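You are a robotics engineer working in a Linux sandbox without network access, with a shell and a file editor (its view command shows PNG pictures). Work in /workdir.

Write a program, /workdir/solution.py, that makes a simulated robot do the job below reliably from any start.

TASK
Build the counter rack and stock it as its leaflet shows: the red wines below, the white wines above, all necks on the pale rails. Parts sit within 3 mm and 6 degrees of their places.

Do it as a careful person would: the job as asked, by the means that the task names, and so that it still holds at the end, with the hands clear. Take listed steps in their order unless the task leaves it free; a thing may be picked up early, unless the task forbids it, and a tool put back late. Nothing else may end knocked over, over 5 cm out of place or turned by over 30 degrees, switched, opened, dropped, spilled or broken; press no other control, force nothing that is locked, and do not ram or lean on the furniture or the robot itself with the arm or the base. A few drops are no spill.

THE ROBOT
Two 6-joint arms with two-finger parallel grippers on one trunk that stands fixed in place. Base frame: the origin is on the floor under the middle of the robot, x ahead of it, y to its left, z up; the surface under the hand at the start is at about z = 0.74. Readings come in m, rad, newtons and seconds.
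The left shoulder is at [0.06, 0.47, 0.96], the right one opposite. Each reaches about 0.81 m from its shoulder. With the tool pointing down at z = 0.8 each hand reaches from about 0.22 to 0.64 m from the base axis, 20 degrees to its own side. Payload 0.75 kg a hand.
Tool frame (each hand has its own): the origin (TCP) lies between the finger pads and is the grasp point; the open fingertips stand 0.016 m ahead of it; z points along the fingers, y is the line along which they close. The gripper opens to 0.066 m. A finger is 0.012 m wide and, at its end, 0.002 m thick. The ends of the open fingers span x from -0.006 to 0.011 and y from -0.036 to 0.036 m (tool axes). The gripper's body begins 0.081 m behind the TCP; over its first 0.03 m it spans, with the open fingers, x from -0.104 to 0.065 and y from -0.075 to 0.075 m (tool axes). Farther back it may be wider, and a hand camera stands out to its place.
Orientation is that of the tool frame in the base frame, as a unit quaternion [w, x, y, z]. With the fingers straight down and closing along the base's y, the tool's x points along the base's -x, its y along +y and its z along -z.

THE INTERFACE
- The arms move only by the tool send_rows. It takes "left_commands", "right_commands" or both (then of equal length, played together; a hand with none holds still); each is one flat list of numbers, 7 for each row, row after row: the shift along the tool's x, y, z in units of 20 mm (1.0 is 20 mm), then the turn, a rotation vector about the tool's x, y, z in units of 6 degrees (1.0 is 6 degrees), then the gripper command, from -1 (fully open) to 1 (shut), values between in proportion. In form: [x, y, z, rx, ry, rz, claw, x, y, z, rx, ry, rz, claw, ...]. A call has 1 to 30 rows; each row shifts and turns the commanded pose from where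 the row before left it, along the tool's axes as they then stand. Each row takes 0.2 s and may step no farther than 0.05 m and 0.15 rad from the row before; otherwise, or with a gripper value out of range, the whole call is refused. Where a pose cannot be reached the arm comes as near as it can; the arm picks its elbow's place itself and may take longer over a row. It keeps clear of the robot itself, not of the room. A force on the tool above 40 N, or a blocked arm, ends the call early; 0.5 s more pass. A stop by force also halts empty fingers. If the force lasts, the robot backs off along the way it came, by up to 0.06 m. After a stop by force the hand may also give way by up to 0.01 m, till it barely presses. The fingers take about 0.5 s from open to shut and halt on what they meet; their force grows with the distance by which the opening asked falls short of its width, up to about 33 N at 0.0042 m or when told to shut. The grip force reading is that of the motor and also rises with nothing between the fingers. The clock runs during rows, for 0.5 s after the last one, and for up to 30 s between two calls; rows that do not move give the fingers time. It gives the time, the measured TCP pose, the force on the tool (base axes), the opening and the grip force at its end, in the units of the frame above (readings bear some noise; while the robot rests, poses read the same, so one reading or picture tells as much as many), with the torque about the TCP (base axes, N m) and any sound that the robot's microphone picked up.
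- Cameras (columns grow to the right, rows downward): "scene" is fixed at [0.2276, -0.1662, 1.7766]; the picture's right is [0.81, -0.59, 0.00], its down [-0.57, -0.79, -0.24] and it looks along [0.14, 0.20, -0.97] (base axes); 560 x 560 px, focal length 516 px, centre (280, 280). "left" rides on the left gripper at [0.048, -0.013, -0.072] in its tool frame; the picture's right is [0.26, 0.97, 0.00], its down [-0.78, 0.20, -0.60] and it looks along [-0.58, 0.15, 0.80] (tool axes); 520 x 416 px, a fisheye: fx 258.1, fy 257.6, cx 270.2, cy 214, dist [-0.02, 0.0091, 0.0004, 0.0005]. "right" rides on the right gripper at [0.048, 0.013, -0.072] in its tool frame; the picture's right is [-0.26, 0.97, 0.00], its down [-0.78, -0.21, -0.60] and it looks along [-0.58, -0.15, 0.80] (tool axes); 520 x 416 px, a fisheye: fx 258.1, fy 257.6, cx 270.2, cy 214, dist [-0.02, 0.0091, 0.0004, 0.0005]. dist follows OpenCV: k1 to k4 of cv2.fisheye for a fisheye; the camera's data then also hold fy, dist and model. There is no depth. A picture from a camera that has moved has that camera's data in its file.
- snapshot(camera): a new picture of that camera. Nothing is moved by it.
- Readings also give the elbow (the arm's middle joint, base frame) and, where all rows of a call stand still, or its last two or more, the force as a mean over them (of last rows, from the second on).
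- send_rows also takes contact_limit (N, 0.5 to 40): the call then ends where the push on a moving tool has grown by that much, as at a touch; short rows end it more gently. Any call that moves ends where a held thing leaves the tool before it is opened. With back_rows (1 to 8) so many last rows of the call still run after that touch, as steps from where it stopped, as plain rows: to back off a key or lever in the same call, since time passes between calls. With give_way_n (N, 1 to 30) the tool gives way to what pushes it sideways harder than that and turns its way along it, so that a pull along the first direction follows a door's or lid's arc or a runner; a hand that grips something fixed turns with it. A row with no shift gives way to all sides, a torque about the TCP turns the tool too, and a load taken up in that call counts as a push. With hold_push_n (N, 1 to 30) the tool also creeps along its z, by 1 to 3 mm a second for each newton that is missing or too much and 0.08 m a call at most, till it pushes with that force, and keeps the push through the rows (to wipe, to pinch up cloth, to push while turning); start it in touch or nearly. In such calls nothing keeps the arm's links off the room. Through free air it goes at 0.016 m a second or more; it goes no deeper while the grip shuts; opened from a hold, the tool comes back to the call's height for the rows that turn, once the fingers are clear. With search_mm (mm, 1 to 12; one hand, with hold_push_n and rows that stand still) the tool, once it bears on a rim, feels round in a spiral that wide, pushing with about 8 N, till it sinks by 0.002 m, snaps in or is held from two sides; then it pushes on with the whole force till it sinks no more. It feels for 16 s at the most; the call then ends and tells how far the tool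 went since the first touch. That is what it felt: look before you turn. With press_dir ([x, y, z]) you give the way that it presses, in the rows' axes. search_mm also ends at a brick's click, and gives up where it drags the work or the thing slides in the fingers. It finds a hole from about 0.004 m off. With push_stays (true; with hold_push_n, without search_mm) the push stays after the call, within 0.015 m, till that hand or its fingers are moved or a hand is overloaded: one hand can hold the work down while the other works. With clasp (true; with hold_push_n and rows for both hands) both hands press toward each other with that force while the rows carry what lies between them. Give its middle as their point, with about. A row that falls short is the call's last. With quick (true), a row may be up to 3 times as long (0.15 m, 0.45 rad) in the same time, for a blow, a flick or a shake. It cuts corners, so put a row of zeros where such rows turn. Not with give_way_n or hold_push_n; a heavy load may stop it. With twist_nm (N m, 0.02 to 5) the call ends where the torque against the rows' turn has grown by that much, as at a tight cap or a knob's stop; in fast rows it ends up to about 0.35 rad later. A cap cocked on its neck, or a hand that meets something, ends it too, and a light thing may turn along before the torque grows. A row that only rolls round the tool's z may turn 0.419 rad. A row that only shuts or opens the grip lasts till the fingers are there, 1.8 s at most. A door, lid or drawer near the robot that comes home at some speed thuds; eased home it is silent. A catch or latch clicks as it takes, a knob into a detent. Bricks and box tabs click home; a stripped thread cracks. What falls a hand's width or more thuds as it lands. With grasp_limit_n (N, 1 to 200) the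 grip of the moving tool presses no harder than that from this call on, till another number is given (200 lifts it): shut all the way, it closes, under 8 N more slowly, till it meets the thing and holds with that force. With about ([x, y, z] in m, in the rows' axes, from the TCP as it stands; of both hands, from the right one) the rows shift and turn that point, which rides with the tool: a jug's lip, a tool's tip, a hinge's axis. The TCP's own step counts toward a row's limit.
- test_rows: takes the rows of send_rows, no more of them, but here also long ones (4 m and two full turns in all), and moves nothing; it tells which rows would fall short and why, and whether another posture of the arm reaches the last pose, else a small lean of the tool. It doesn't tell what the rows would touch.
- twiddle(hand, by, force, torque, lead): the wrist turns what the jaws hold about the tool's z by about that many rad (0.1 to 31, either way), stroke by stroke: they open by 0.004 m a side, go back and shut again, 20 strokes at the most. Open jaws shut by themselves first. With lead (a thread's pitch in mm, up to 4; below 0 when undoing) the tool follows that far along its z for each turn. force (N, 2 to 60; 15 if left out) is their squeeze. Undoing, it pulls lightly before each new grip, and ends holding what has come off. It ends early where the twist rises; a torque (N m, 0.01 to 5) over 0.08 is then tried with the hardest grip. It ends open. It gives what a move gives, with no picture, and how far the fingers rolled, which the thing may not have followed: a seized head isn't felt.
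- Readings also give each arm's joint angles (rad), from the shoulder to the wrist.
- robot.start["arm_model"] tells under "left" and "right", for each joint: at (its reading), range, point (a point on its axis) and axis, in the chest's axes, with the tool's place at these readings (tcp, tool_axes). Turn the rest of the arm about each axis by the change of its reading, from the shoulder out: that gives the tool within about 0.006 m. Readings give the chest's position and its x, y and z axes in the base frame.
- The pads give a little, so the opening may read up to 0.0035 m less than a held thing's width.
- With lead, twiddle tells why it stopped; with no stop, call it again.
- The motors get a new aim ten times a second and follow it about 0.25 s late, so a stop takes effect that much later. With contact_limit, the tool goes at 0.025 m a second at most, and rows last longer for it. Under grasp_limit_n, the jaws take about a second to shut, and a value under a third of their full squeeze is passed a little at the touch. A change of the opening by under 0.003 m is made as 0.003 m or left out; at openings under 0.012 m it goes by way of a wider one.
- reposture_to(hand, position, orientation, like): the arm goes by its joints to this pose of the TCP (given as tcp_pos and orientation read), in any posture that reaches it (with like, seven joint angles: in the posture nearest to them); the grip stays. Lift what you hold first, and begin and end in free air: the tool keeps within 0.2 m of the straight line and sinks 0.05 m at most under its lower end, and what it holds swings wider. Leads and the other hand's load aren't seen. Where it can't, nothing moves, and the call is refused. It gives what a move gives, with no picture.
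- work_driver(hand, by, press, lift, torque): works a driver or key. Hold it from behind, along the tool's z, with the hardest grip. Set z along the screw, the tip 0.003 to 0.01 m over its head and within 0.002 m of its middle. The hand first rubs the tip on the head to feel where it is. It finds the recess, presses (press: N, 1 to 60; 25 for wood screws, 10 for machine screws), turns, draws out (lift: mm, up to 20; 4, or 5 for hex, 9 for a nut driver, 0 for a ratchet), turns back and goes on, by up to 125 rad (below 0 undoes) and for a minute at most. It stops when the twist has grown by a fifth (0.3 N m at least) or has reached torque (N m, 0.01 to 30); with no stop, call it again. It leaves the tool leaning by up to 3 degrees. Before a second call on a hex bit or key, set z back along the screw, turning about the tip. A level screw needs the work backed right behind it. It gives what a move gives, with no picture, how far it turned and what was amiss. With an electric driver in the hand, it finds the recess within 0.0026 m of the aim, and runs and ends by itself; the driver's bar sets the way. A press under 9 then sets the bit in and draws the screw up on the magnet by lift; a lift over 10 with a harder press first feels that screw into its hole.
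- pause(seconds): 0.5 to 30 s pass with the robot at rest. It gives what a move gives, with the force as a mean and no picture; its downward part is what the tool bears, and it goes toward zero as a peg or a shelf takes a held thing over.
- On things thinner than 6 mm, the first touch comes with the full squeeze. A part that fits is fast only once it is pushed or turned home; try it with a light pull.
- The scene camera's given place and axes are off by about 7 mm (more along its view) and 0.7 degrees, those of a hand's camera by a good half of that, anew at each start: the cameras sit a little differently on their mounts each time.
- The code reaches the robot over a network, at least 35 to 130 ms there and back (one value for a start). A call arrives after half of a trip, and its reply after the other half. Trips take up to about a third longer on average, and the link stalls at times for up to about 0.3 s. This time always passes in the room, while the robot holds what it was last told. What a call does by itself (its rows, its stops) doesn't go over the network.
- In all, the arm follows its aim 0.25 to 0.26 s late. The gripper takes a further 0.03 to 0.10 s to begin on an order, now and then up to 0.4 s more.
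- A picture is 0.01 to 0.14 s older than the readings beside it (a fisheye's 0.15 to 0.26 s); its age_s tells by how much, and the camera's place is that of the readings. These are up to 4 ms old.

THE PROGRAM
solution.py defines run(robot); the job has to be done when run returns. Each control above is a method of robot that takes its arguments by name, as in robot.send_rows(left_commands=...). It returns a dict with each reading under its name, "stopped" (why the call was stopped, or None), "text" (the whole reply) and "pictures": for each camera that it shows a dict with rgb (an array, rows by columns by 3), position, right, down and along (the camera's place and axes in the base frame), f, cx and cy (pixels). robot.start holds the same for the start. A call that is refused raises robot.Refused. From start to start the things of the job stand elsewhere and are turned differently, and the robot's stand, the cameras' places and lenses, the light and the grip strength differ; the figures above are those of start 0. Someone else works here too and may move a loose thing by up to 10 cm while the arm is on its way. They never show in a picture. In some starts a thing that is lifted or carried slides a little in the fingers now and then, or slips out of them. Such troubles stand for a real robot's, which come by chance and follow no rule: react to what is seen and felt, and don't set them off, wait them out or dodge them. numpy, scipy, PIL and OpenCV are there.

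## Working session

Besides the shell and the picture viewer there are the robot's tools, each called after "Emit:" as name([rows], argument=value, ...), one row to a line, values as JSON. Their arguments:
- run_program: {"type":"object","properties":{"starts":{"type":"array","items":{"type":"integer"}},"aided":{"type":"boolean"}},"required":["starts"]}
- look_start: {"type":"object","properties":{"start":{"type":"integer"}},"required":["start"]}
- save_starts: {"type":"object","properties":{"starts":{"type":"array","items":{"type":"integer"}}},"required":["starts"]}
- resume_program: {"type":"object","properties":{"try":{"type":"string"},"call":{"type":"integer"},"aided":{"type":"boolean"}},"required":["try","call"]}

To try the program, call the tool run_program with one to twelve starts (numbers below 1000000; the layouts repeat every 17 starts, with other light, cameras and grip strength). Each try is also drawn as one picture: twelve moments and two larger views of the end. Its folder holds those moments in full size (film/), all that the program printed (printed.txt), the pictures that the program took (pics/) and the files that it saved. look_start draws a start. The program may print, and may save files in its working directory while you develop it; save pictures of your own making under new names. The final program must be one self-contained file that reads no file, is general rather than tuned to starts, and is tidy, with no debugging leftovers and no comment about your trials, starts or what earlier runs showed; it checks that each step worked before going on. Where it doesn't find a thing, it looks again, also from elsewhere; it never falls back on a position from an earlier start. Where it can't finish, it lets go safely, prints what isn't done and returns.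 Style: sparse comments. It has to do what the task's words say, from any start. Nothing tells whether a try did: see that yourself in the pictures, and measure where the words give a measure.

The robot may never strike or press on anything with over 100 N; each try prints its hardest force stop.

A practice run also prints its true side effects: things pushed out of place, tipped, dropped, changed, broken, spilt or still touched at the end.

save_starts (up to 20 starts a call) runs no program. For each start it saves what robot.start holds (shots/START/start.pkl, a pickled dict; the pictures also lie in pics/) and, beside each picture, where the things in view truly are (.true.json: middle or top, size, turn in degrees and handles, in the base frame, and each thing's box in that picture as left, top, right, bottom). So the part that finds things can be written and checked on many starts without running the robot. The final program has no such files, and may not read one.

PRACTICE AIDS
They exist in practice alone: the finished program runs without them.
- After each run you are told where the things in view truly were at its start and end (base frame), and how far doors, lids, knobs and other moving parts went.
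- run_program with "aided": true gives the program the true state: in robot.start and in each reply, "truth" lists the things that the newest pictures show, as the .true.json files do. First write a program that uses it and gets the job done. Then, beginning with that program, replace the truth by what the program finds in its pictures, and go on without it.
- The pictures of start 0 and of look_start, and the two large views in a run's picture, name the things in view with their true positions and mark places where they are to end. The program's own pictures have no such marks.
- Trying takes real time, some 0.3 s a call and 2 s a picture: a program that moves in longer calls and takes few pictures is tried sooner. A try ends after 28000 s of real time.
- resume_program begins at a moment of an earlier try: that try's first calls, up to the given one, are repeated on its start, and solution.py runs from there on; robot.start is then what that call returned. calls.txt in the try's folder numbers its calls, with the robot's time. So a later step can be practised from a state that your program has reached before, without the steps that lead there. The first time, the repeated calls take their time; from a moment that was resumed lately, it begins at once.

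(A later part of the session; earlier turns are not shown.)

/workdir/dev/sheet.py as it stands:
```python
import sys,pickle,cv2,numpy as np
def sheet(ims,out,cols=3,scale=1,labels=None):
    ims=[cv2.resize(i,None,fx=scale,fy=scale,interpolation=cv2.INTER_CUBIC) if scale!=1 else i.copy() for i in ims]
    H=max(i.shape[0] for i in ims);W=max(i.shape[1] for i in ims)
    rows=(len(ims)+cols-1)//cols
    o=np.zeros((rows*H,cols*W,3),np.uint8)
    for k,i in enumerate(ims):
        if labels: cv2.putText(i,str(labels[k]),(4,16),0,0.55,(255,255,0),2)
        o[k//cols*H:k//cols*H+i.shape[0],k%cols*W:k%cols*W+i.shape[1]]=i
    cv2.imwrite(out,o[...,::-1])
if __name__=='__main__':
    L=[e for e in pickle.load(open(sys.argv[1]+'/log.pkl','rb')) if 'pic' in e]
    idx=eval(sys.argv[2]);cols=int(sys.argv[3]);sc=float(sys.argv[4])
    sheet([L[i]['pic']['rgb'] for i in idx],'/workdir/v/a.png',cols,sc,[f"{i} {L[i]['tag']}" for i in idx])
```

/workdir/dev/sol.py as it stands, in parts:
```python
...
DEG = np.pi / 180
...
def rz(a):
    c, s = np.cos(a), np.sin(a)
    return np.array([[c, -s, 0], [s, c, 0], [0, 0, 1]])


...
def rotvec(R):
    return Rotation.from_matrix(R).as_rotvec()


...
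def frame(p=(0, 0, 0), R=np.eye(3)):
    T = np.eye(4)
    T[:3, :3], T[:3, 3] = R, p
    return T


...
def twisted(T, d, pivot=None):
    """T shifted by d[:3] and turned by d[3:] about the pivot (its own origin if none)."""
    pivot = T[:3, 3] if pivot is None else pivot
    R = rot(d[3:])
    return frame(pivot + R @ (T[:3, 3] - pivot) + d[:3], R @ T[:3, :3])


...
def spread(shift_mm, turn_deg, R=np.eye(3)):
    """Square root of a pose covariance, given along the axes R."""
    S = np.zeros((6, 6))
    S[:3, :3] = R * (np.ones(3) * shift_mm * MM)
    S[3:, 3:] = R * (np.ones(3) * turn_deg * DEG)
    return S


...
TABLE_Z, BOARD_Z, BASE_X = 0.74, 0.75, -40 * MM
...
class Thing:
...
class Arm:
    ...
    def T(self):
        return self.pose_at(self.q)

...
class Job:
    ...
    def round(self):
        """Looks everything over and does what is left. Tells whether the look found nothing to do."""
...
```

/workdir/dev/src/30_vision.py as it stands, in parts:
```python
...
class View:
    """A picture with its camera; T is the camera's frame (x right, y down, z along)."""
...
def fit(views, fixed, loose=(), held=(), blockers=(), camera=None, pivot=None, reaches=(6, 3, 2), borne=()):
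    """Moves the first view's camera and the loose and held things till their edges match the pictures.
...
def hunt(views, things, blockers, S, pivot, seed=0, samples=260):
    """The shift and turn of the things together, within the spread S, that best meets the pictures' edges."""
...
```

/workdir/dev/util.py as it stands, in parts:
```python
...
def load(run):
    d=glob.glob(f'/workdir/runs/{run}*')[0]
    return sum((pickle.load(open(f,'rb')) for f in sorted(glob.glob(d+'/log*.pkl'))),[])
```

Emit:
run_program(starts=[300,301,302,303,304,305,306,307,308,309,310,311])

```text
start 300: the program ran to its end; ended at 565 s after 427 calls; force stops 0; side effects: none; picture: runs/038_start300/film.png
truly, at the start (base frame, m): brass rack post middle [0.359, -0.165, 0.785], turned 31.0 degrees; brass rack post middle [0.549, 0.017, 0.785], turned -39.0 degrees; brass rack post middle [0.431, 0.131, 0.785], turned -95.0 degrees; brass rack post middle [0.361, -0.421, 0.749], turned -10.0 degrees; pale neck rail middle [0.543, -0.183, 0.764], turned -120.0 degrees; dark body rail middle [0.546, 0.228, 0.764], turned 73.0 degrees; sealed red quarter bottle middle [0.365, 0.245, 0.775], turned 90.0 degrees; sealed red quarter bottle middle [0.365, 0.333, 0.775], turned 90.0 degrees; sealed white quarter bottle middle [0.365, -0.245, 0.775], turned 90.0 degrees; sealed white quarter bottle middle [0.365, -0.333, 0.775], turned 90.0 degrees; bottle rack base middle [0.369, 0.0, 0.77], turned -90.0 degrees; counter rack work board middle [0.409, 0.0, 0.751], turned -90.0 degrees
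truly, at the end (base frame, m): brass rack post middle [0.312, -0.089, 0.812], turned 71.0 degrees; brass rack post middle [0.427, 0.089, 0.812], turned -96.0 degrees; brass rack post middle [0.311, 0.089, 0.812], turned -78.0 degrees; brass rack post middle [0.427, -0.088, 0.812], turned -63.0 degrees; pale neck rail middle [0.312, 0.0, 0.849], turned -90.0 degrees; dark body rail middle [0.427, 0.001, 0.849], turned 90.0 degrees; sealed red quarter bottle middle [0.368, 0.036, 0.796], turned 90.0 degrees; sealed red quarter bottle middle [0.367, -0.036, 0.796], turned 90.0 degrees; sealed white quarter bottle middle [0.367, -0.035, 0.869], turned 90.0 degrees; sealed white quarter bottle middle [0.367, 0.036, 0.869], turned 90.0 degrees; chocolate carton middle [0.334, 0.745, 0.75], turned -90.0 degrees; sealed tea tin middle [0.454, 0.745, 0.751], turned -90.0 degrees
the rack is built and stocked

start 301: the program ran to its end; ended at 655 s after 534 calls; force stops 0; side effects: none; picture: runs/038_start301/film.png
truly, at the start (base frame, m): brass rack post middle [0.493, 0.134, 0.785], turned -129.0 degrees; brass rack post middle [0.421, -0.176, 0.785], turned 143.0 degrees; brass rack post middle [0.573, 0.14, 0.785], turned -174.0 degrees; brass rack post middle [0.26, 0.026, 0.785], turned -124.0 degrees; pale neck rail middle [0.534, -0.125, 0.764], turned -90.0 degrees; dark body rail middle [0.534, 0.125, 0.764], turned -90.0 degrees; sealed red quarter bottle middle [0.365, 0.245, 0.775], turned 90.0 degrees; sealed red quarter bottle middle [0.365, 0.333, 0.775], turned 90.0 degrees; sealed white quarter bottle middle [0.365, -0.245, 0.775], turned 90.0 degrees; sealed white quarter bottle middle [0.365, -0.333, 0.775], turned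 90.0 degrees; bottle rack base middle [0.369, 0.0, 0.77], turned -90.0 degrees; counter rack work board middle [0.409, 0.0, 0.751], turned -90.0 degrees; counter rack leaflet middle [0.782, 0.079, 0.873], turned -79.0 degrees
truly, at the end (base frame, m): brass rack post middle [0.427, 0.089, 0.812], turned 161.0 degrees; brass rack post middle [0.427, -0.089, 0.812], turned 160.0 degrees; brass rack post middle [0.312, -0.089, 0.812], turned 155.0 degrees; brass rack post middle [0.312, 0.089, 0.812], turned 12.0 degrees; pale neck rail middle [0.312, 0.0, 0.849], turned -90.0 degrees; dark body rail middle [0.427, 0.0, 0.849], turned -90.0 degrees; sealed red quarter bottle middle [0.368, 0.036, 0.796], turned 90.0 degrees; sealed red quarter bottle middle [0.368, -0.036, 0.796], turned 90.0 degrees; sealed white quarter bottle middle [0.368, -0.036, 0.869], turned 90.0 degrees; sealed white quarter bottle middle [0.367, 0.036, 0.869], turned 90.0 degrees; chocolate carton middle [0.334, 0.745, 0.75], turned -90.0 degrees; sealed tea tin middle [0.454, 0.745, 0.751], turned -90.0 degrees
the rack is built and stocked

start 302: the program ran to its end; ended at 566 s after 393 calls; force stops 0; side effects: none; picture: runs/038_start302/film.png
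truly, at the start (base frame, m): brass rack post middle [0.542, -0.022, 0.785], turned -118.0 degrees; brass rack post middle [0.535, -0.171, 0.785], turned -75.0 degrees; brass rack post middle [0.307, -0.105, 0.785], turned 20.0 degrees; brass rack post middle [0.499, -0.162, 0.785], turned -131.0 degrees; pale neck rail middle [0.584, -0.125, 0.764], turned -90.0 degrees; dark body rail middle [0.584, 0.125, 0.764], turned -90.0 degrees; sealed red quarter bottle middle [0.415, 0.245, 0.775], turned 90.0 degrees; sealed red quarter bottle middle [0.415, 0.333, 0.775], turned 90.0 degrees; sealed white quarter bottle middle [0.415, -0.245, 0.775], turned 90.0 degrees; sealed white quarter bottle middle [0.415, -0.333, 0.775], turned 90.0 degrees; bottle rack base middle [0.419, 0.0, 0.77], turned -90.0 degrees; counter rack work board middle [0.459, 0.0, 0.751], turned -90.0 degrees
truly, at the end (base frame, m): brass rack post middle [0.362, 0.089, 0.812], turned -73.0 degrees; brass rack post middle [0.477, 0.089, 0.812], turned 11.0 degrees; brass rack post middle [0.477, -0.089, 0.812], turned -107.0 degrees; pale neck rail middle [0.362, 0.0, 0.849], turned -90.0 degrees; dark body rail middle [0.477, 0.001, 0.849], turned -90.0 degrees; sealed red quarter bottle middle [0.418, 0.036, 0.796], turned 90.0 degrees; sealed red quarter bottle middle [0.417, -0.036, 0.796], turned 90.0 degrees; sealed white quarter bottle middle [0.417, -0.036, 0.869], turned 90.0 degrees; sealed white quarter bottle middle [0.418, 0.037, 0.869], turned 90.0 degrees; chocolate carton middle [0.384, 0.745, 0.75], turned -90.0 degrees; sealed tea tin middle [0.504, 0.745, 0.751], turned -90.0 degrees
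the rack is built and stocked

start 303: the program ran to its end; ended at 744 s after 550 calls; force stops 0; side effects: none; picture: runs/038_start303/film.png
truly, at the start (base frame, m): brass rack post middle [0.577, 0.234, 0.785], turned 89.0 degrees; brass rack post middle [0.622, -0.146, 0.785], turned 179.0 degrees; brass rack post middle [0.303, -0.082, 0.785], turned -17.0 degrees; brass rack post middle [0.537, -0.329, 0.785], turned -110.0 degrees; pale neck rail middle [0.584, -0.175, 0.764], turned -90.0 degrees; dark body rail middle [0.617, 0.118, 0.764], turned 124.0 degrees; sealed red quarter bottle middle [0.415, 0.195, 0.775], turned 90.0 degrees; sealed red quarter bottle middle [0.415, 0.283, 0.775], turned 90.0 degrees; sealed white quarter bottle middle [0.415, -0.295, 0.775], turned 90.0 degrees; sealed white quarter bottle middle [0.415, -0.383, 0.775], turned 90.0 degrees; bottle rack base middle [0.419, -0.05, 0.77], turned -90.0 degrees; counter rack work board middle [0.459, -0.05, 0.751], turned -90.0 degrees
truly, at the end (base frame, m): brass rack post middle [0.477, 0.04, 0.812], turned 113.0 degrees; brass rack post middle [0.362, 0.039, 0.812], turned -109.0 degrees; brass rack post middle [0.477, -0.139, 0.812], turned 39.0 degrees; brass rack post middle [0.362, -0.139, 0.812], turned -45.0 degrees; pale neck rail middle [0.362, -0.05, 0.849], turned -90.0 degrees; dark body rail middle [0.476, -0.049, 0.849], turned 90.0 degrees; sealed red quarter bottle middle [0.418, -0.086, 0.796], turned 90.0 degrees; sealed red quarter bottle middle [0.417, -0.014, 0.796], turned 90.0 degrees; sealed white quarter bottle middle [0.417, -0.086, 0.869], turned 90.0 degrees; sealed white quarter bottle middle [0.417, -0.014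, 0.869], turned 90.0 degrees; chocolate carton middle [0.384, 0.695, 0.75], turned -90.0 degrees; sealed tea tin middle [0.504, 0.695, 0.751], turned -90.0 degrees
the rack is built and stocked

start 304: the program ran to its end; ended at 650 s after 502 calls; force stops 0; side effects: none; picture: runs/038_start304/film.png
truly, at the start (base frame, m): brass rack post middle [0.499, 0.105, 0.785], turned 170.0 degrees; brass rack post middle [0.324, -0.225, 0.785], turned 25.0 degrees; brass rack post middle [0.303, 0.088, 0.785], turned 10.0 degrees; brass rack post middle [0.302, 0.012, 0.785], turned -171.0 degrees; pale neck rail middle [0.595, -0.082, 0.764], turned 48.0 degrees; dark body rail middle [0.602, 0.167, 0.764], turned -104.0 degrees; sealed red quarter bottle middle [0.415, 0.195, 0.775], turned 90.0 degrees; sealed red quarter bottle middle [0.415, 0.283, 0.775], turned 90.0 degrees; sealed white quarter bottle middle [0.415, -0.295, 0.775], turned 90.0 degrees; sealed white quarter bottle middle [0.415, -0.383, 0.775], turned 90.0 degrees; bottle rack base middle [0.419, -0.05, 0.77], turned -90.0 degrees; counter rack work board middle [0.459, -0.05, 0.751], turned -90.0 degrees
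truly, at the end (base frame, m): brass rack post middle [0.477, 0.039, 0.812], turned 143.0 degrees; brass rack post middle [0.362, -0.139, 0.812], turned 33.0 degrees; brass rack post middle [0.362, 0.039, 0.812], turned 32.0 degrees; brass rack post middle [0.477, -0.139, 0.812], turned 111.0 degrees; pale neck rail middle [0.362, -0.049, 0.849], turned 90.0 degrees; dark body rail middle [0.477, -0.049, 0.849], turned -90.0 degrees; sealed red quarter bottle middle [0.418, -0.086, 0.796], turned 90.0 degrees; sealed red quarter bottle middle [0.418, -0.014, 0.796], turned 90.0 degrees; sealed white quarter bottle middle [0.418, -0.085, 0.869], turned 90.0 degrees; sealed white quarter bottle middle [0.417, -0.013, 0.869], turned 90.0 degrees; chocolate carton middle [0.384, 0.695, 0.75], turned -90.0 degrees; sealed tea tin middle [0.504, 0.695, 0.751], turned -90.0 degrees
the rack is built and stocked

start 305: the program ran to its end; ended at 661 s after 504 calls; force stops 0; side effects: none; picture: runs/038_start305/film.png
truly, at the start (base frame, m): brass rack post middle [0.308, 0.052, 0.785], turned -14.0 degrees; brass rack post middle [0.404, 0.091, 0.785], turned -154.0 degrees; brass rack post middle [0.406, 0.371, 0.749], turned -180.0 degrees; brass rack post middle [0.544, -0.201, 0.785], turned 4.0 degrees; pale neck rail middle [0.54, -0.064, 0.764], turned -88.0 degrees; dark body rail middle [0.596, 0.131, 0.764], turned 82.0 degrees; sealed red quarter bottle middle [0.415, 0.195, 0.775], turned 90.0 degrees; sealed red quarter bottle middle [0.415, 0.283, 0.775], turned 90.0 degrees; sealed white quarter bottle middle [0.415, -0.295, 0.775], turned 90.0 degrees; sealed white quarter bottle middle [0.415, -0.383, 0.775],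 turned 90.0 degrees; bottle rack base middle [0.419, -0.05, 0.77], turned -90.0 degrees; counter rack work board middle [0.459, -0.05, 0.751], turned -90.0 degrees
truly, at the end (base frame, m): brass rack post middle [0.485, -0.129, 0.812], turned 31.0 degrees; brass rack post middle [0.358, 0.041, 0.812], turned -67.0 degrees; brass rack post middle [0.37, -0.137, 0.812], turned -19.0 degrees; pale neck rail middle [0.364, -0.048, 0.849], turned -86.0 degrees; dark body rail middle [0.479, -0.039, 0.849], turned 94.0 degrees; sealed red quarter bottle middle [0.426, -0.079, 0.796], turned 94.0 degrees; sealed red quarter bottle middle [0.413, -0.009, 0.796], turned 94.0 degrees; sealed white quarter bottle middle [0.422, -0.08, 0.869], turned 94.0 degrees; sealed white quarter bottle middle [0.416, -0.008, 0.869], turned 94.0 degrees; chocolate carton middle [0.384, 0.695, 0.75], turned -90.0 degrees; sealed tea tin middle [0.504, 0.695, 0.751], turned -90.0 degrees
not done, still to be set: red

start 306: the program ran to its end; ended at 576 s after 477 calls; force stops 0; side effects: none; picture: runs/038_start306/film.png
truly, at the start (base frame, m): brass rack post middle [0.272, 0.117, 0.785], turned -86.0 degrees; brass rack post middle [0.485, -0.369, 0.785], turned 18.0 degrees; brass rack post middle [0.582, 0.113, 0.775], turned 65.0 degrees; brass rack post middle [0.529, -0.013, 0.785], turned 148.0 degrees; pale neck rail middle [0.565, -0.146, 0.764], turned -108.0 degrees; dark body rail middle [0.534, 0.125, 0.764], turned -90.0 degrees; sealed red quarter bottle middle [0.365, 0.245, 0.775], turned 90.0 degrees; sealed red quarter bottle middle [0.365, 0.333, 0.775], turned 90.0 degrees; sealed white quarter bottle middle [0.365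, -0.245, 0.775], turned 90.0 degrees; sealed white quarter bottle middle [0.365, -0.333, 0.775], turned 90.0 degrees; bottle rack base middle [0.369, 0.0, 0.77], turned -90.0 degrees; counter rack work board middle [0.409, 0.0, 0.751], turned -90.0 degrees; counter rack leaflet middle [0.745, -0.079, 0.873], turned -92.0 degrees
truly, at the end (base frame, m): brass rack post middle [0.426, 0.09, 0.812], turned -134.0 degrees; brass rack post middle [0.424, -0.088, 0.812], turned 112.0 degrees; brass rack post middle [0.309, -0.086, 0.812], turned 15.0 degrees; brass rack post middle [0.311, 0.091, 0.812], turned 164.0 degrees; pale neck rail middle [0.31, 0.003, 0.849], turned -90.0 degrees; dark body rail middle [0.425, 0.002, 0.849], turned -91.0 degrees; sealed red quarter bottle middle [0.367, 0.038, 0.796], turned 89.0 degrees; sealed red quarter bottle middle [0.367, -0.034, 0.796], turned 89.0 degrees; sealed white quarter bottle middle [0.366, -0.034, 0.869], turned 89.0 degrees; sealed white quarter bottle middle [0.366, 0.038, 0.869], turned 89.0 degrees; chocolate carton middle [0.334, 0.745, 0.75], turned -90.0 degrees; sealed tea tin middle [0.454, 0.745, 0.751], turned -90.0 degrees
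the rack is built and stocked

start 307: the program ran to its end; ended at 685 s after 486 calls; force stops 0; side effects: none; picture: runs/038_start307/film.png
truly, at the start (base frame, m): brass rack post middle [0.494, 0.045, 0.785], turned -85.0 degrees; brass rack post middle [0.525, -0.128, 0.785], turned 118.0 degrees; brass rack post middle [0.391, 0.293, 0.775], turned -27.0 degrees; brass rack post middle [0.386, -0.287, 0.785], turned 99.0 degrees; pale neck rail middle [0.658, -0.201, 0.751], turned -96.0 degrees; dark body rail middle [0.56, 0.118, 0.764], turned -96.0 degrees; sealed red quarter bottle middle [0.415, 0.145, 0.775], turned 90.0 degrees; sealed red quarter bottle middle [0.415, 0.233, 0.775], turned 90.0 degrees; sealed white quarter bottle middle [0.415, -0.345, 0.775], turned 90.0 degrees; sealed white quarter bottle middle [0.415, -0.433, 0.775], turned 90.0 degrees; bottle rack base middle [0.419, -0.1, 0.77], turned -90.0 degrees; counter rack work board middle [0.459, -0.1, 0.751], turned -90.0 degrees
truly, at the end (base frame, m): brass rack post middle [0.477, -0.011, 0.812], turned -78.0 degrees; brass rack post middle [0.362, -0.012, 0.812], turned 36.0 degrees; brass rack post middle [0.477, -0.189, 0.812], turned -133.0 degrees; pale neck rail middle [0.362, -0.1, 0.849], turned -90.0 degrees; dark body rail middle [0.477, -0.1, 0.849], turned -90.0 degrees; sealed red quarter bottle middle [0.418, -0.136, 0.796], turned 90.0 degrees; sealed red quarter bottle middle [0.418, -0.064, 0.796], turned 90.0 degrees; sealed white quarter bottle middle [0.417, -0.136, 0.869], turned 90.0 degrees; sealed white quarter bottle middle [0.416, -0.064, 0.869], turned 90.0 degrees; chocolate carton middle [0.384, 0.645,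 0.75], turned -90.0 degrees; sealed tea tin middle [0.504, 0.645, 0.751], turned -90.0 degrees
the rack is built and stocked

start 308: the program ran to its end; ended at 597 s after 440 calls; force stops 0; side effects: none; picture: runs/038_start308/film.png
truly, at the start (base frame, m): brass rack post middle [0.265, -0.104, 0.785], turned -17.0 degrees; brass rack post middle [0.36, -0.295, 0.785], turned -77.0 degrees; brass rack post middle [0.569, -0.088, 0.785], turned 31.0 degrees; brass rack post middle [0.501, -0.481, 0.785], turned -153.0 degrees; pale neck rail middle [0.562, -0.327, 0.764], turned 95.0 degrees; dark body rail middle [0.534, -0.025, 0.764], turned -90.0 degrees; sealed red quarter bottle middle [0.365, 0.095, 0.775], turned 90.0 degrees; sealed red quarter bottle middle [0.365, 0.183, 0.775], turned 90.0 degrees; sealed white quarter bottle middle [0.365, -0.395, 0.775], turned 90.0 degrees; sealed white quarter bottle middle [0.365, -0.483, 0.775], turned 90.0 degrees; bottle rack base middle [0.369, -0.15, 0.77], turned -90.0 degrees; counter rack work board middle [0.409, -0.15, 0.751], turned -90.0 degrees; counter rack leaflet middle [0.77, -0.05, 0.873], turned -105.0 degrees
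truly, at the end (base frame, m): brass rack post middle [0.427, -0.239, 0.812], turned -121.0 degrees; brass rack post middle [0.312, -0.239, 0.812], turned -59.0 degrees; brass rack post middle [0.427, -0.061, 0.812], turned 88.0 degrees; brass rack post middle [0.312, -0.061, 0.812], turned -82.0 degrees; pale neck rail middle [0.312, -0.15, 0.849], turned 90.0 degrees; dark body rail middle [0.427, -0.15, 0.849], turned -90.0 degrees; sealed red quarter bottle middle [0.367, -0.186, 0.796], turned 90.0 degrees; sealed red quarter bottle middle [0.367, -0.114, 0.796], turned 90.0 degrees; sealed white quarter bottle middle [0.367, -0.186, 0.869], turned 90.0 degrees; sealed white quarter bottle middle [0.367, -0.114, 0.869], turned 90.0 degrees; chocolate carton middle [0.334, 0.595, 0.75], turned -90.0 degrees; sealed tea tin middle [0.454, 0.595, 0.751], turned -90.0 degrees
the rack is built and stocked

start 309: the program ran to its end; ended at 639 s after 469 calls; force stops 0; side effects: none; picture: runs/038_start309/film.png
truly, at the start (base frame, m): brass rack post middle [0.598, 0.184, 0.785], turned 130.0 degrees; brass rack post middle [0.586, -0.413, 0.785], turned -38.0 degrees; brass rack post middle [0.361, -0.187, 0.785], turned -8.0 degrees; brass rack post middle [0.351, -0.044, 0.785], turned -156.0 degrees; pale neck rail middle [0.634, -0.225, 0.764], turned -90.0 degrees; dark body rail middle [0.634, 0.025, 0.764], turned -90.0 degrees; sealed red quarter bottle middle [0.465, 0.145, 0.775], turned 90.0 degrees; sealed red quarter bottle middle [0.465, 0.233, 0.775], turned 90.0 degrees; sealed white quarter bottle middle [0.465, -0.345, 0.775], turned 90.0 degrees; sealed white quarter bottle middle [0.465, -0.433, 0.775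], turned 90.0 degrees; bottle rack base middle [0.469, -0.1, 0.77], turned -90.0 degrees; counter rack work board middle [0.509, -0.1, 0.751], turned -90.0 degrees
truly, at the end (base frame, m): brass rack post middle [0.412, -0.011, 0.812], turned 86.0 degrees; brass rack post middle [0.527, -0.011, 0.812], turned -83.0 degrees; pale neck rail middle [0.412, -0.1, 0.849], turned -90.0 degrees; dark body rail middle [0.527, -0.1, 0.849], turned -90.0 degrees; sealed red quarter bottle middle [0.467, -0.064, 0.796], turned 90.0 degrees; sealed red quarter bottle middle [0.467, -0.136, 0.796], turned 90.0 degrees; sealed white quarter bottle middle [0.467, -0.136, 0.869], turned 90.0 degrees; sealed white quarter bottle middle [0.468, -0.064, 0.869], turned 90.0 degrees; chocolate carton middle [0.434, 0.645, 0.75], turned -90.0 degrees; sealed tea tin middle [0.554, 0.645, 0.751], turned -90.0 degrees
the rack is built and stocked

start 310: the program ran to its end; ended at 579 s after 405 calls; force stops 0; side effects: none; picture: runs/038_start310/film.png
truly, at the start (base frame, m): brass rack post middle [0.287, 0.014, 0.775], turned 54.0 degrees; brass rack post middle [0.471, 0.095, 0.785], turned 12.0 degrees; brass rack post middle [0.401, 0.132, 0.785], turned -89.0 degrees; brass rack post middle [0.514, -0.217, 0.785], turned 41.0 degrees; pale neck rail middle [0.568, -0.26, 0.764], turned 93.0 degrees; dark body rail middle [0.601, 0.149, 0.764], turned 108.0 degrees; sealed red quarter bottle middle [0.415, 0.195, 0.775], turned 90.0 degrees; sealed red quarter bottle middle [0.415, 0.283, 0.775], turned 90.0 degrees; sealed white quarter bottle middle [0.415, -0.295, 0.775], turned 90.0 degrees; sealed white quarter bottle middle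 [0.415, -0.383, 0.775], turned 90.0 degrees; bottle rack base middle [0.419, -0.05, 0.77], turned -90.0 degrees; counter rack work board middle [0.459, -0.05, 0.751], turned -90.0 degrees
truly, at the end (base frame, m): brass rack post middle [0.477, -0.139, 0.812], turned -28.0 degrees; brass rack post middle [0.477, 0.039, 0.812], turned 38.0 degrees; pale neck rail middle [0.362, -0.05, 0.849], turned 90.0 degrees; dark body rail middle [0.477, -0.05, 0.849], turned 90.0 degrees; sealed red quarter bottle middle [0.418, -0.086, 0.796], turned 90.0 degrees; sealed red quarter bottle middle [0.419, -0.014, 0.796], turned 90.0 degrees; sealed white quarter bottle middle [0.418, -0.086, 0.869], turned 90.0 degrees; sealed white quarter bottle middle [0.418, -0.014, 0.869], turned 90.0 degrees; chocolate carton middle [0.384, 0.695, 0.75], turned -90.0 degrees; sealed tea tin middle [0.504, 0.695, 0.751], turned -90.0 degrees
the rack is built and stocked

start 311: the program ran to its end; ended at 605 s after 421 calls; force stops 0; side effects: none; picture: runs/038_start311/film.png
truly, at the start (base frame, m): brass rack post middle [0.386, 0.321, 0.749], turned 173.0 degrees; brass rack post middle [0.499, -0.061, 0.785], turned -108.0 degrees; brass rack post middle [0.476, 0.047, 0.785], turned 136.0 degrees; brass rack post middle [0.433, -0.265, 0.785], turned -105.0 degrees; pale neck rail middle [0.56, -0.198, 0.764], turned -112.0 degrees; dark body rail middle [0.532, 0.188, 0.764], turned 75.0 degrees; sealed red quarter bottle middle [0.365, 0.145, 0.775], turned 90.0 degrees; sealed red quarter bottle middle [0.365, 0.233, 0.775], turned 90.0 degrees; sealed white quarter bottle middle [0.365, -0.345, 0.775], turned 90.0 degrees; sealed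 white quarter bottle middle [0.365, -0.433, 0.775], turned 90.0 degrees; bottle rack base middle [0.369, -0.1, 0.77], turned -90.0 degrees; counter rack work board middle [0.409, -0.1, 0.751], turned -90.0 degrees
truly, at the end (base frame, m): brass rack post middle [0.312, -0.011, 0.812], turned -102.0 degrees; brass rack post middle [0.427, -0.189, 0.812], turned -36.0 degrees; brass rack post middle [0.427, -0.011, 0.812], turned 110.0 degrees; brass rack post middle [0.312, -0.189, 0.812], turned -113.0 degrees; pale neck rail middle [0.312, -0.1, 0.849], turned -90.0 degrees; dark body rail middle [0.427, -0.1, 0.849], turned 90.0 degrees; sealed red quarter bottle middle [0.367, -0.136, 0.796], turned 90.0 degrees; sealed red quarter bottle middle [0.368, -0.064, 0.796], turned 90.0 degrees; sealed white quarter bottle middle [0.367, -0.136, 0.869], turned 90.0 degrees; sealed white quarter bottle middle [0.367, -0.064, 0.869], turned 90.0 degrees; chocolate carton middle [0.334, 0.645, 0.75], turned -90.0 degrees; sealed tea tin middle [0.454, 0.645, 0.751], turned -90.0 degrees
the rack is built and stocked
```

View /workdir/runs/038_start305/film.png

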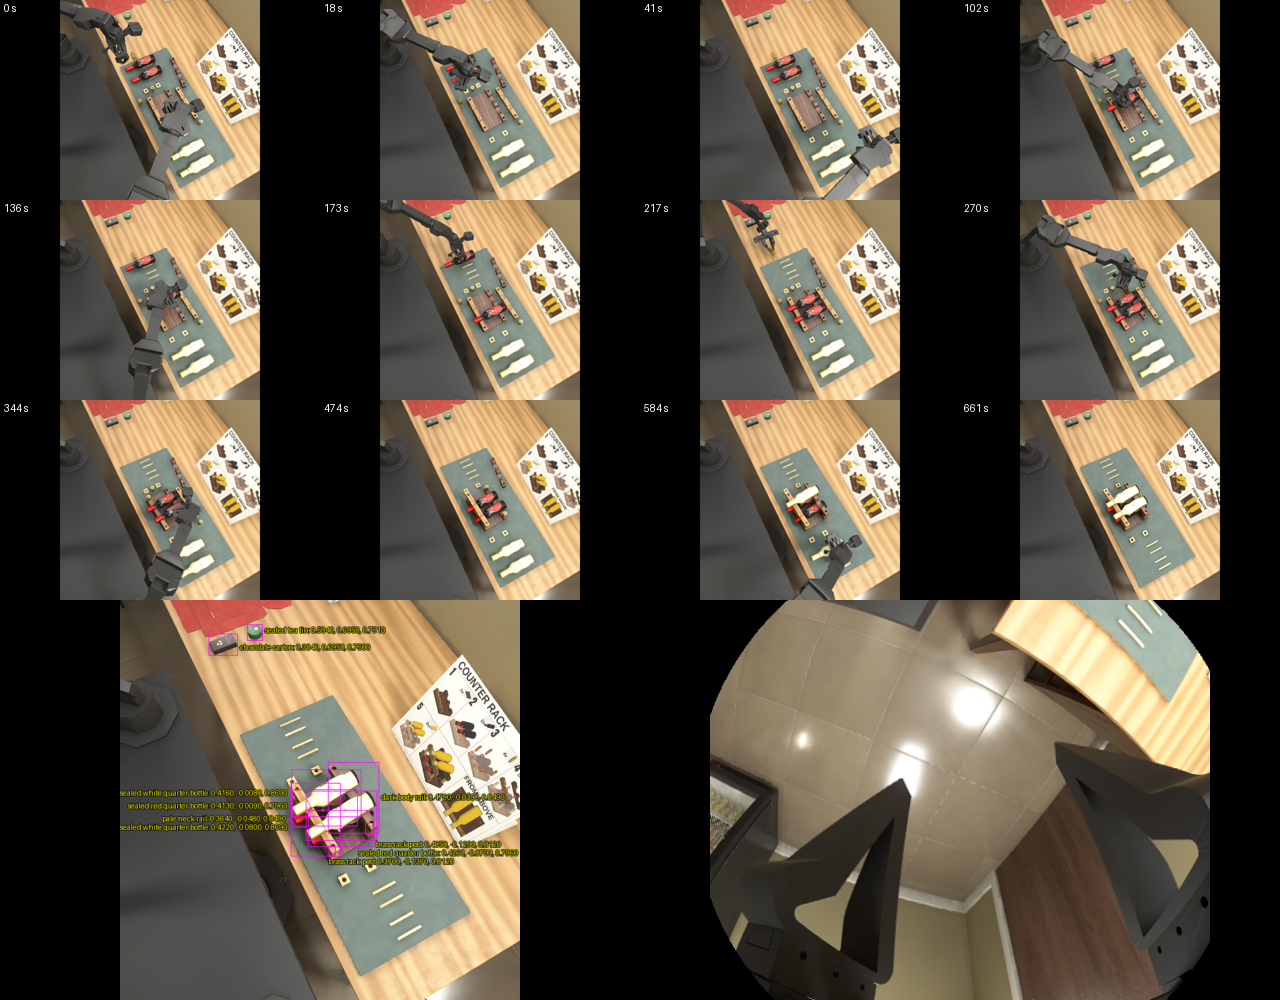

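```bash
cd /workdir; cp solution.py dev/final_038.py; cp -r dev/src dev/src_ctx10b; ls runs/038_start305; ls runs/038_start305/pics | wc -l; ls runs/038_start305/pics | grep png | tr '\n' ' ' | sed 's/.png//g; s/_right/r/g; s/_left/l/g; s/_scene/S/g'
```

```text
calls.txt
film
film.png
pics
printed.txt
solution.py
442
000l 000r 000S 001S 002l 003r 007S 010l 012l 015l 017l 022r 024r 027r 029r 032S 035l 038l 043l 046l 048l 051l 053l 055l 057l 059l 063l 068r 071r 076r 078r 080r 082r 085r 087r 089r 091r 093r 097r 101l 103l 106l 111l 113l 116l 118l 120l 122l 124l 126l 129l 132l 135l 137l 140l 147l 150l 152l 154l 157l 159l 161l 163l 165l 167l 169l 171l 173l 176l 178l 180l 182l 184l 186l 188l 190l 192l 195l 197l 199l 201l 204l 207l 209l 212l 218l 221l 223l 225l 227l 229l 231l 233l 235l 238l 243r 246r 253r 255r 257r 259r 261r 263r 265r 267r 269r 272r 275r 278l 282l 286l 288l 290l 292l 294l 296l 298l 300l 303l 305l 307l 310l 313r 317r 322r 324r 326r 328r 330r 332r 334r 336r 339r 342r 344r 348r 352r 355r 357r 359r 361r 363r 365r 367r 369r 371r 373r 375r 377r 379r 382r 386l 389l 395l 397l 400l 402l 404l 406l 408l 410l 412l 414l 416l 418l 420l 422l 424l 426l 428l 430l 432l 434l 436l 439l 441l 443l 445l 448l 451r 453r 456r 461r 463r 465r 467r 469r 471r 473r 475r 477r 480r 482r 486r 490r 492r 494r 496r 498r 500r 502r 504r 506r 508r 510r 512r 514r 516r 518r 520r 522r 526r 529l 531l 533l 535l 538r 541r 543r 545r 547S 
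```

```bash
cd /workdir; python - <<'E'
import cv2,numpy as np
n='235_left 238_left 272_right 275_right 307_left 310_left 336_right 339_right 377_right 379_right 382_right 445_left'.split()
im=[cv2.putText(cv2.resize(cv2.imread(f'runs/038_start305/pics/{k}.png'),None,fx=.62,fy=.62,interpolation=cv2.INTER_AREA),k,(4,16),0,.5,(0,255,255)) for k in n]
cv2.imwrite('v/b305.png',np.vstack([np.hstack(im[i:i+4]) for i in (0,4,8)]))
E
```

```text
(no output)
```

View /workdir/v/b305.png

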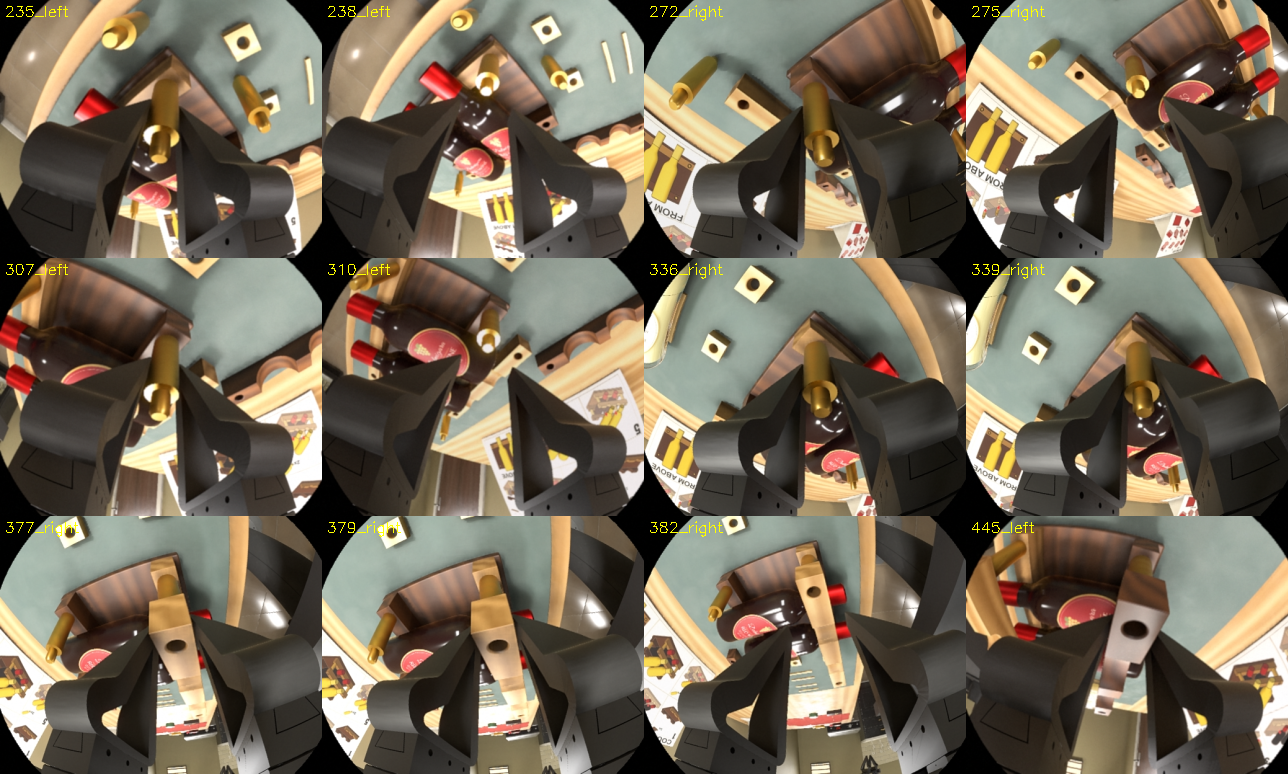

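```bash
cd /workdir/dev; cat ../runs/038_start305/pics/238_left.json | head -c 400; echo; cat > t73.py <<'E'
from util import *
import json
d='/workdir/runs/038_start305/pics/'
board=Thing('board',frame((0.459,-0.05,BOARD_Z)))
for k in '195_left 238_left 243_right 253_right 275_right 278_left 286_left 310_left 313_right 317_right 322_right 342_right 344_right 348_right 355_right 382_right 400_left 448_left'.split():
    p=json.load(open(d+k+'.json'));p['rgb']=cv2.imread(d+k+'.png')[...,::-1];v=View(p);T0=v.T;best=[]
    for B in (frame((0.419,-0.05,BOARD_Z)),frame((0.4215,-0.0435,BOARD_Z),rz(4*DEG))):
        o=[]
        for seed in range(4):
            base=Thing('base',B);v.T=T0;piv=v.eye+0.09*T0[:3,2]
            for sc in (1,.3): v.T=twisted(v.T,-hunt([v],[board,base],[],sc*spread((14,14,6),4),piv,seed),piv)
            m,_=fit([v],[board],[(base,spread((2,2,.1),(.02,.02,1)))],camera=spread(4,1.5),pivot=piv)
            o.append((round(sum(a*b for a,b in m.values())),np.round(m[board],2).tolist(),((base.p[:2]-(0.419,-0.05))*1e3).round(1).tolist(),round(rotvec(base.T[:3,:3])[2]/DEG,1)))
        best.append(max(o))
    print(k,max(best))
E
python t73.py
```

```text
{"position": [0.3197, 0.088, 0.9467], "right": [0.5634, 0.8212, -0.0898], "down": [0.6317, -0.3583, 0.6874], "along": [0.5325, -0.444, -0.7207], "f": 258.1, "cx": 270.2, "cy": 214.0, "fy": 257.6, "dist": [-0.02, 0.0091, 0.0004, 0.0005], "model": "fisheye", "age_s": 0.197}
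195_left (292, [0.24, 252.64], [-1.3, 0.2], np.float64(-0.2))
238_left (462, [0.32, 633.43], [3.3, 6.4], np.float64(4.4))
243_right (455, [0.3, 682.1], [2.7, 5.9], np.float64(4.0))
253_right (379, [0.23, 652.54], [4.1, 5.9], np.float64(4.2))
275_right (295, [0.18, 408.01], [1.7, 5.0], np.float64(4.1))
278_left (438, [0.43, 527.45], [1.7, 6.0], np.float64(3.8))
286_left (400, [0.44, 523.48], [2.1, 6.0], np.float64(3.9))
310_left (277, [0.18, 423.51], [2.0, 6.1], np.float64(3.9))
313_right (238, [0.07, 499.98], [4.4, 5.4], np.float64(3.9))
317_right (155, [0.24, 360.3], [4.2, 5.0], np.float64(3.7))
322_right (240, [0.34, 408.43], [-1.2, 1.1], np.float64(0.2))
342_right (458, [0.37, 635.67], [2.8, 6.1], np.float64(3.7))
344_right (286, [0.37, 329.15], [2.2, 6.1], np.float64(3.9))
348_right (213, [0.37, 273.03], [2.0, 6.2], np.float64(4.5))
355_right (410, [0.42, 437.12], [0.8, 5.0], np.float64(5.4))
382_right (463, [0.59, 435.08], [1.3, 5.7], np.float64(4.6))
400_left (340, [0.22, 396.84], [-0.8, 5.3], np.float64(2.8))
448_left (310, [0.29, 400.75], [1.0, 8.5], np.float64(3.9))
```

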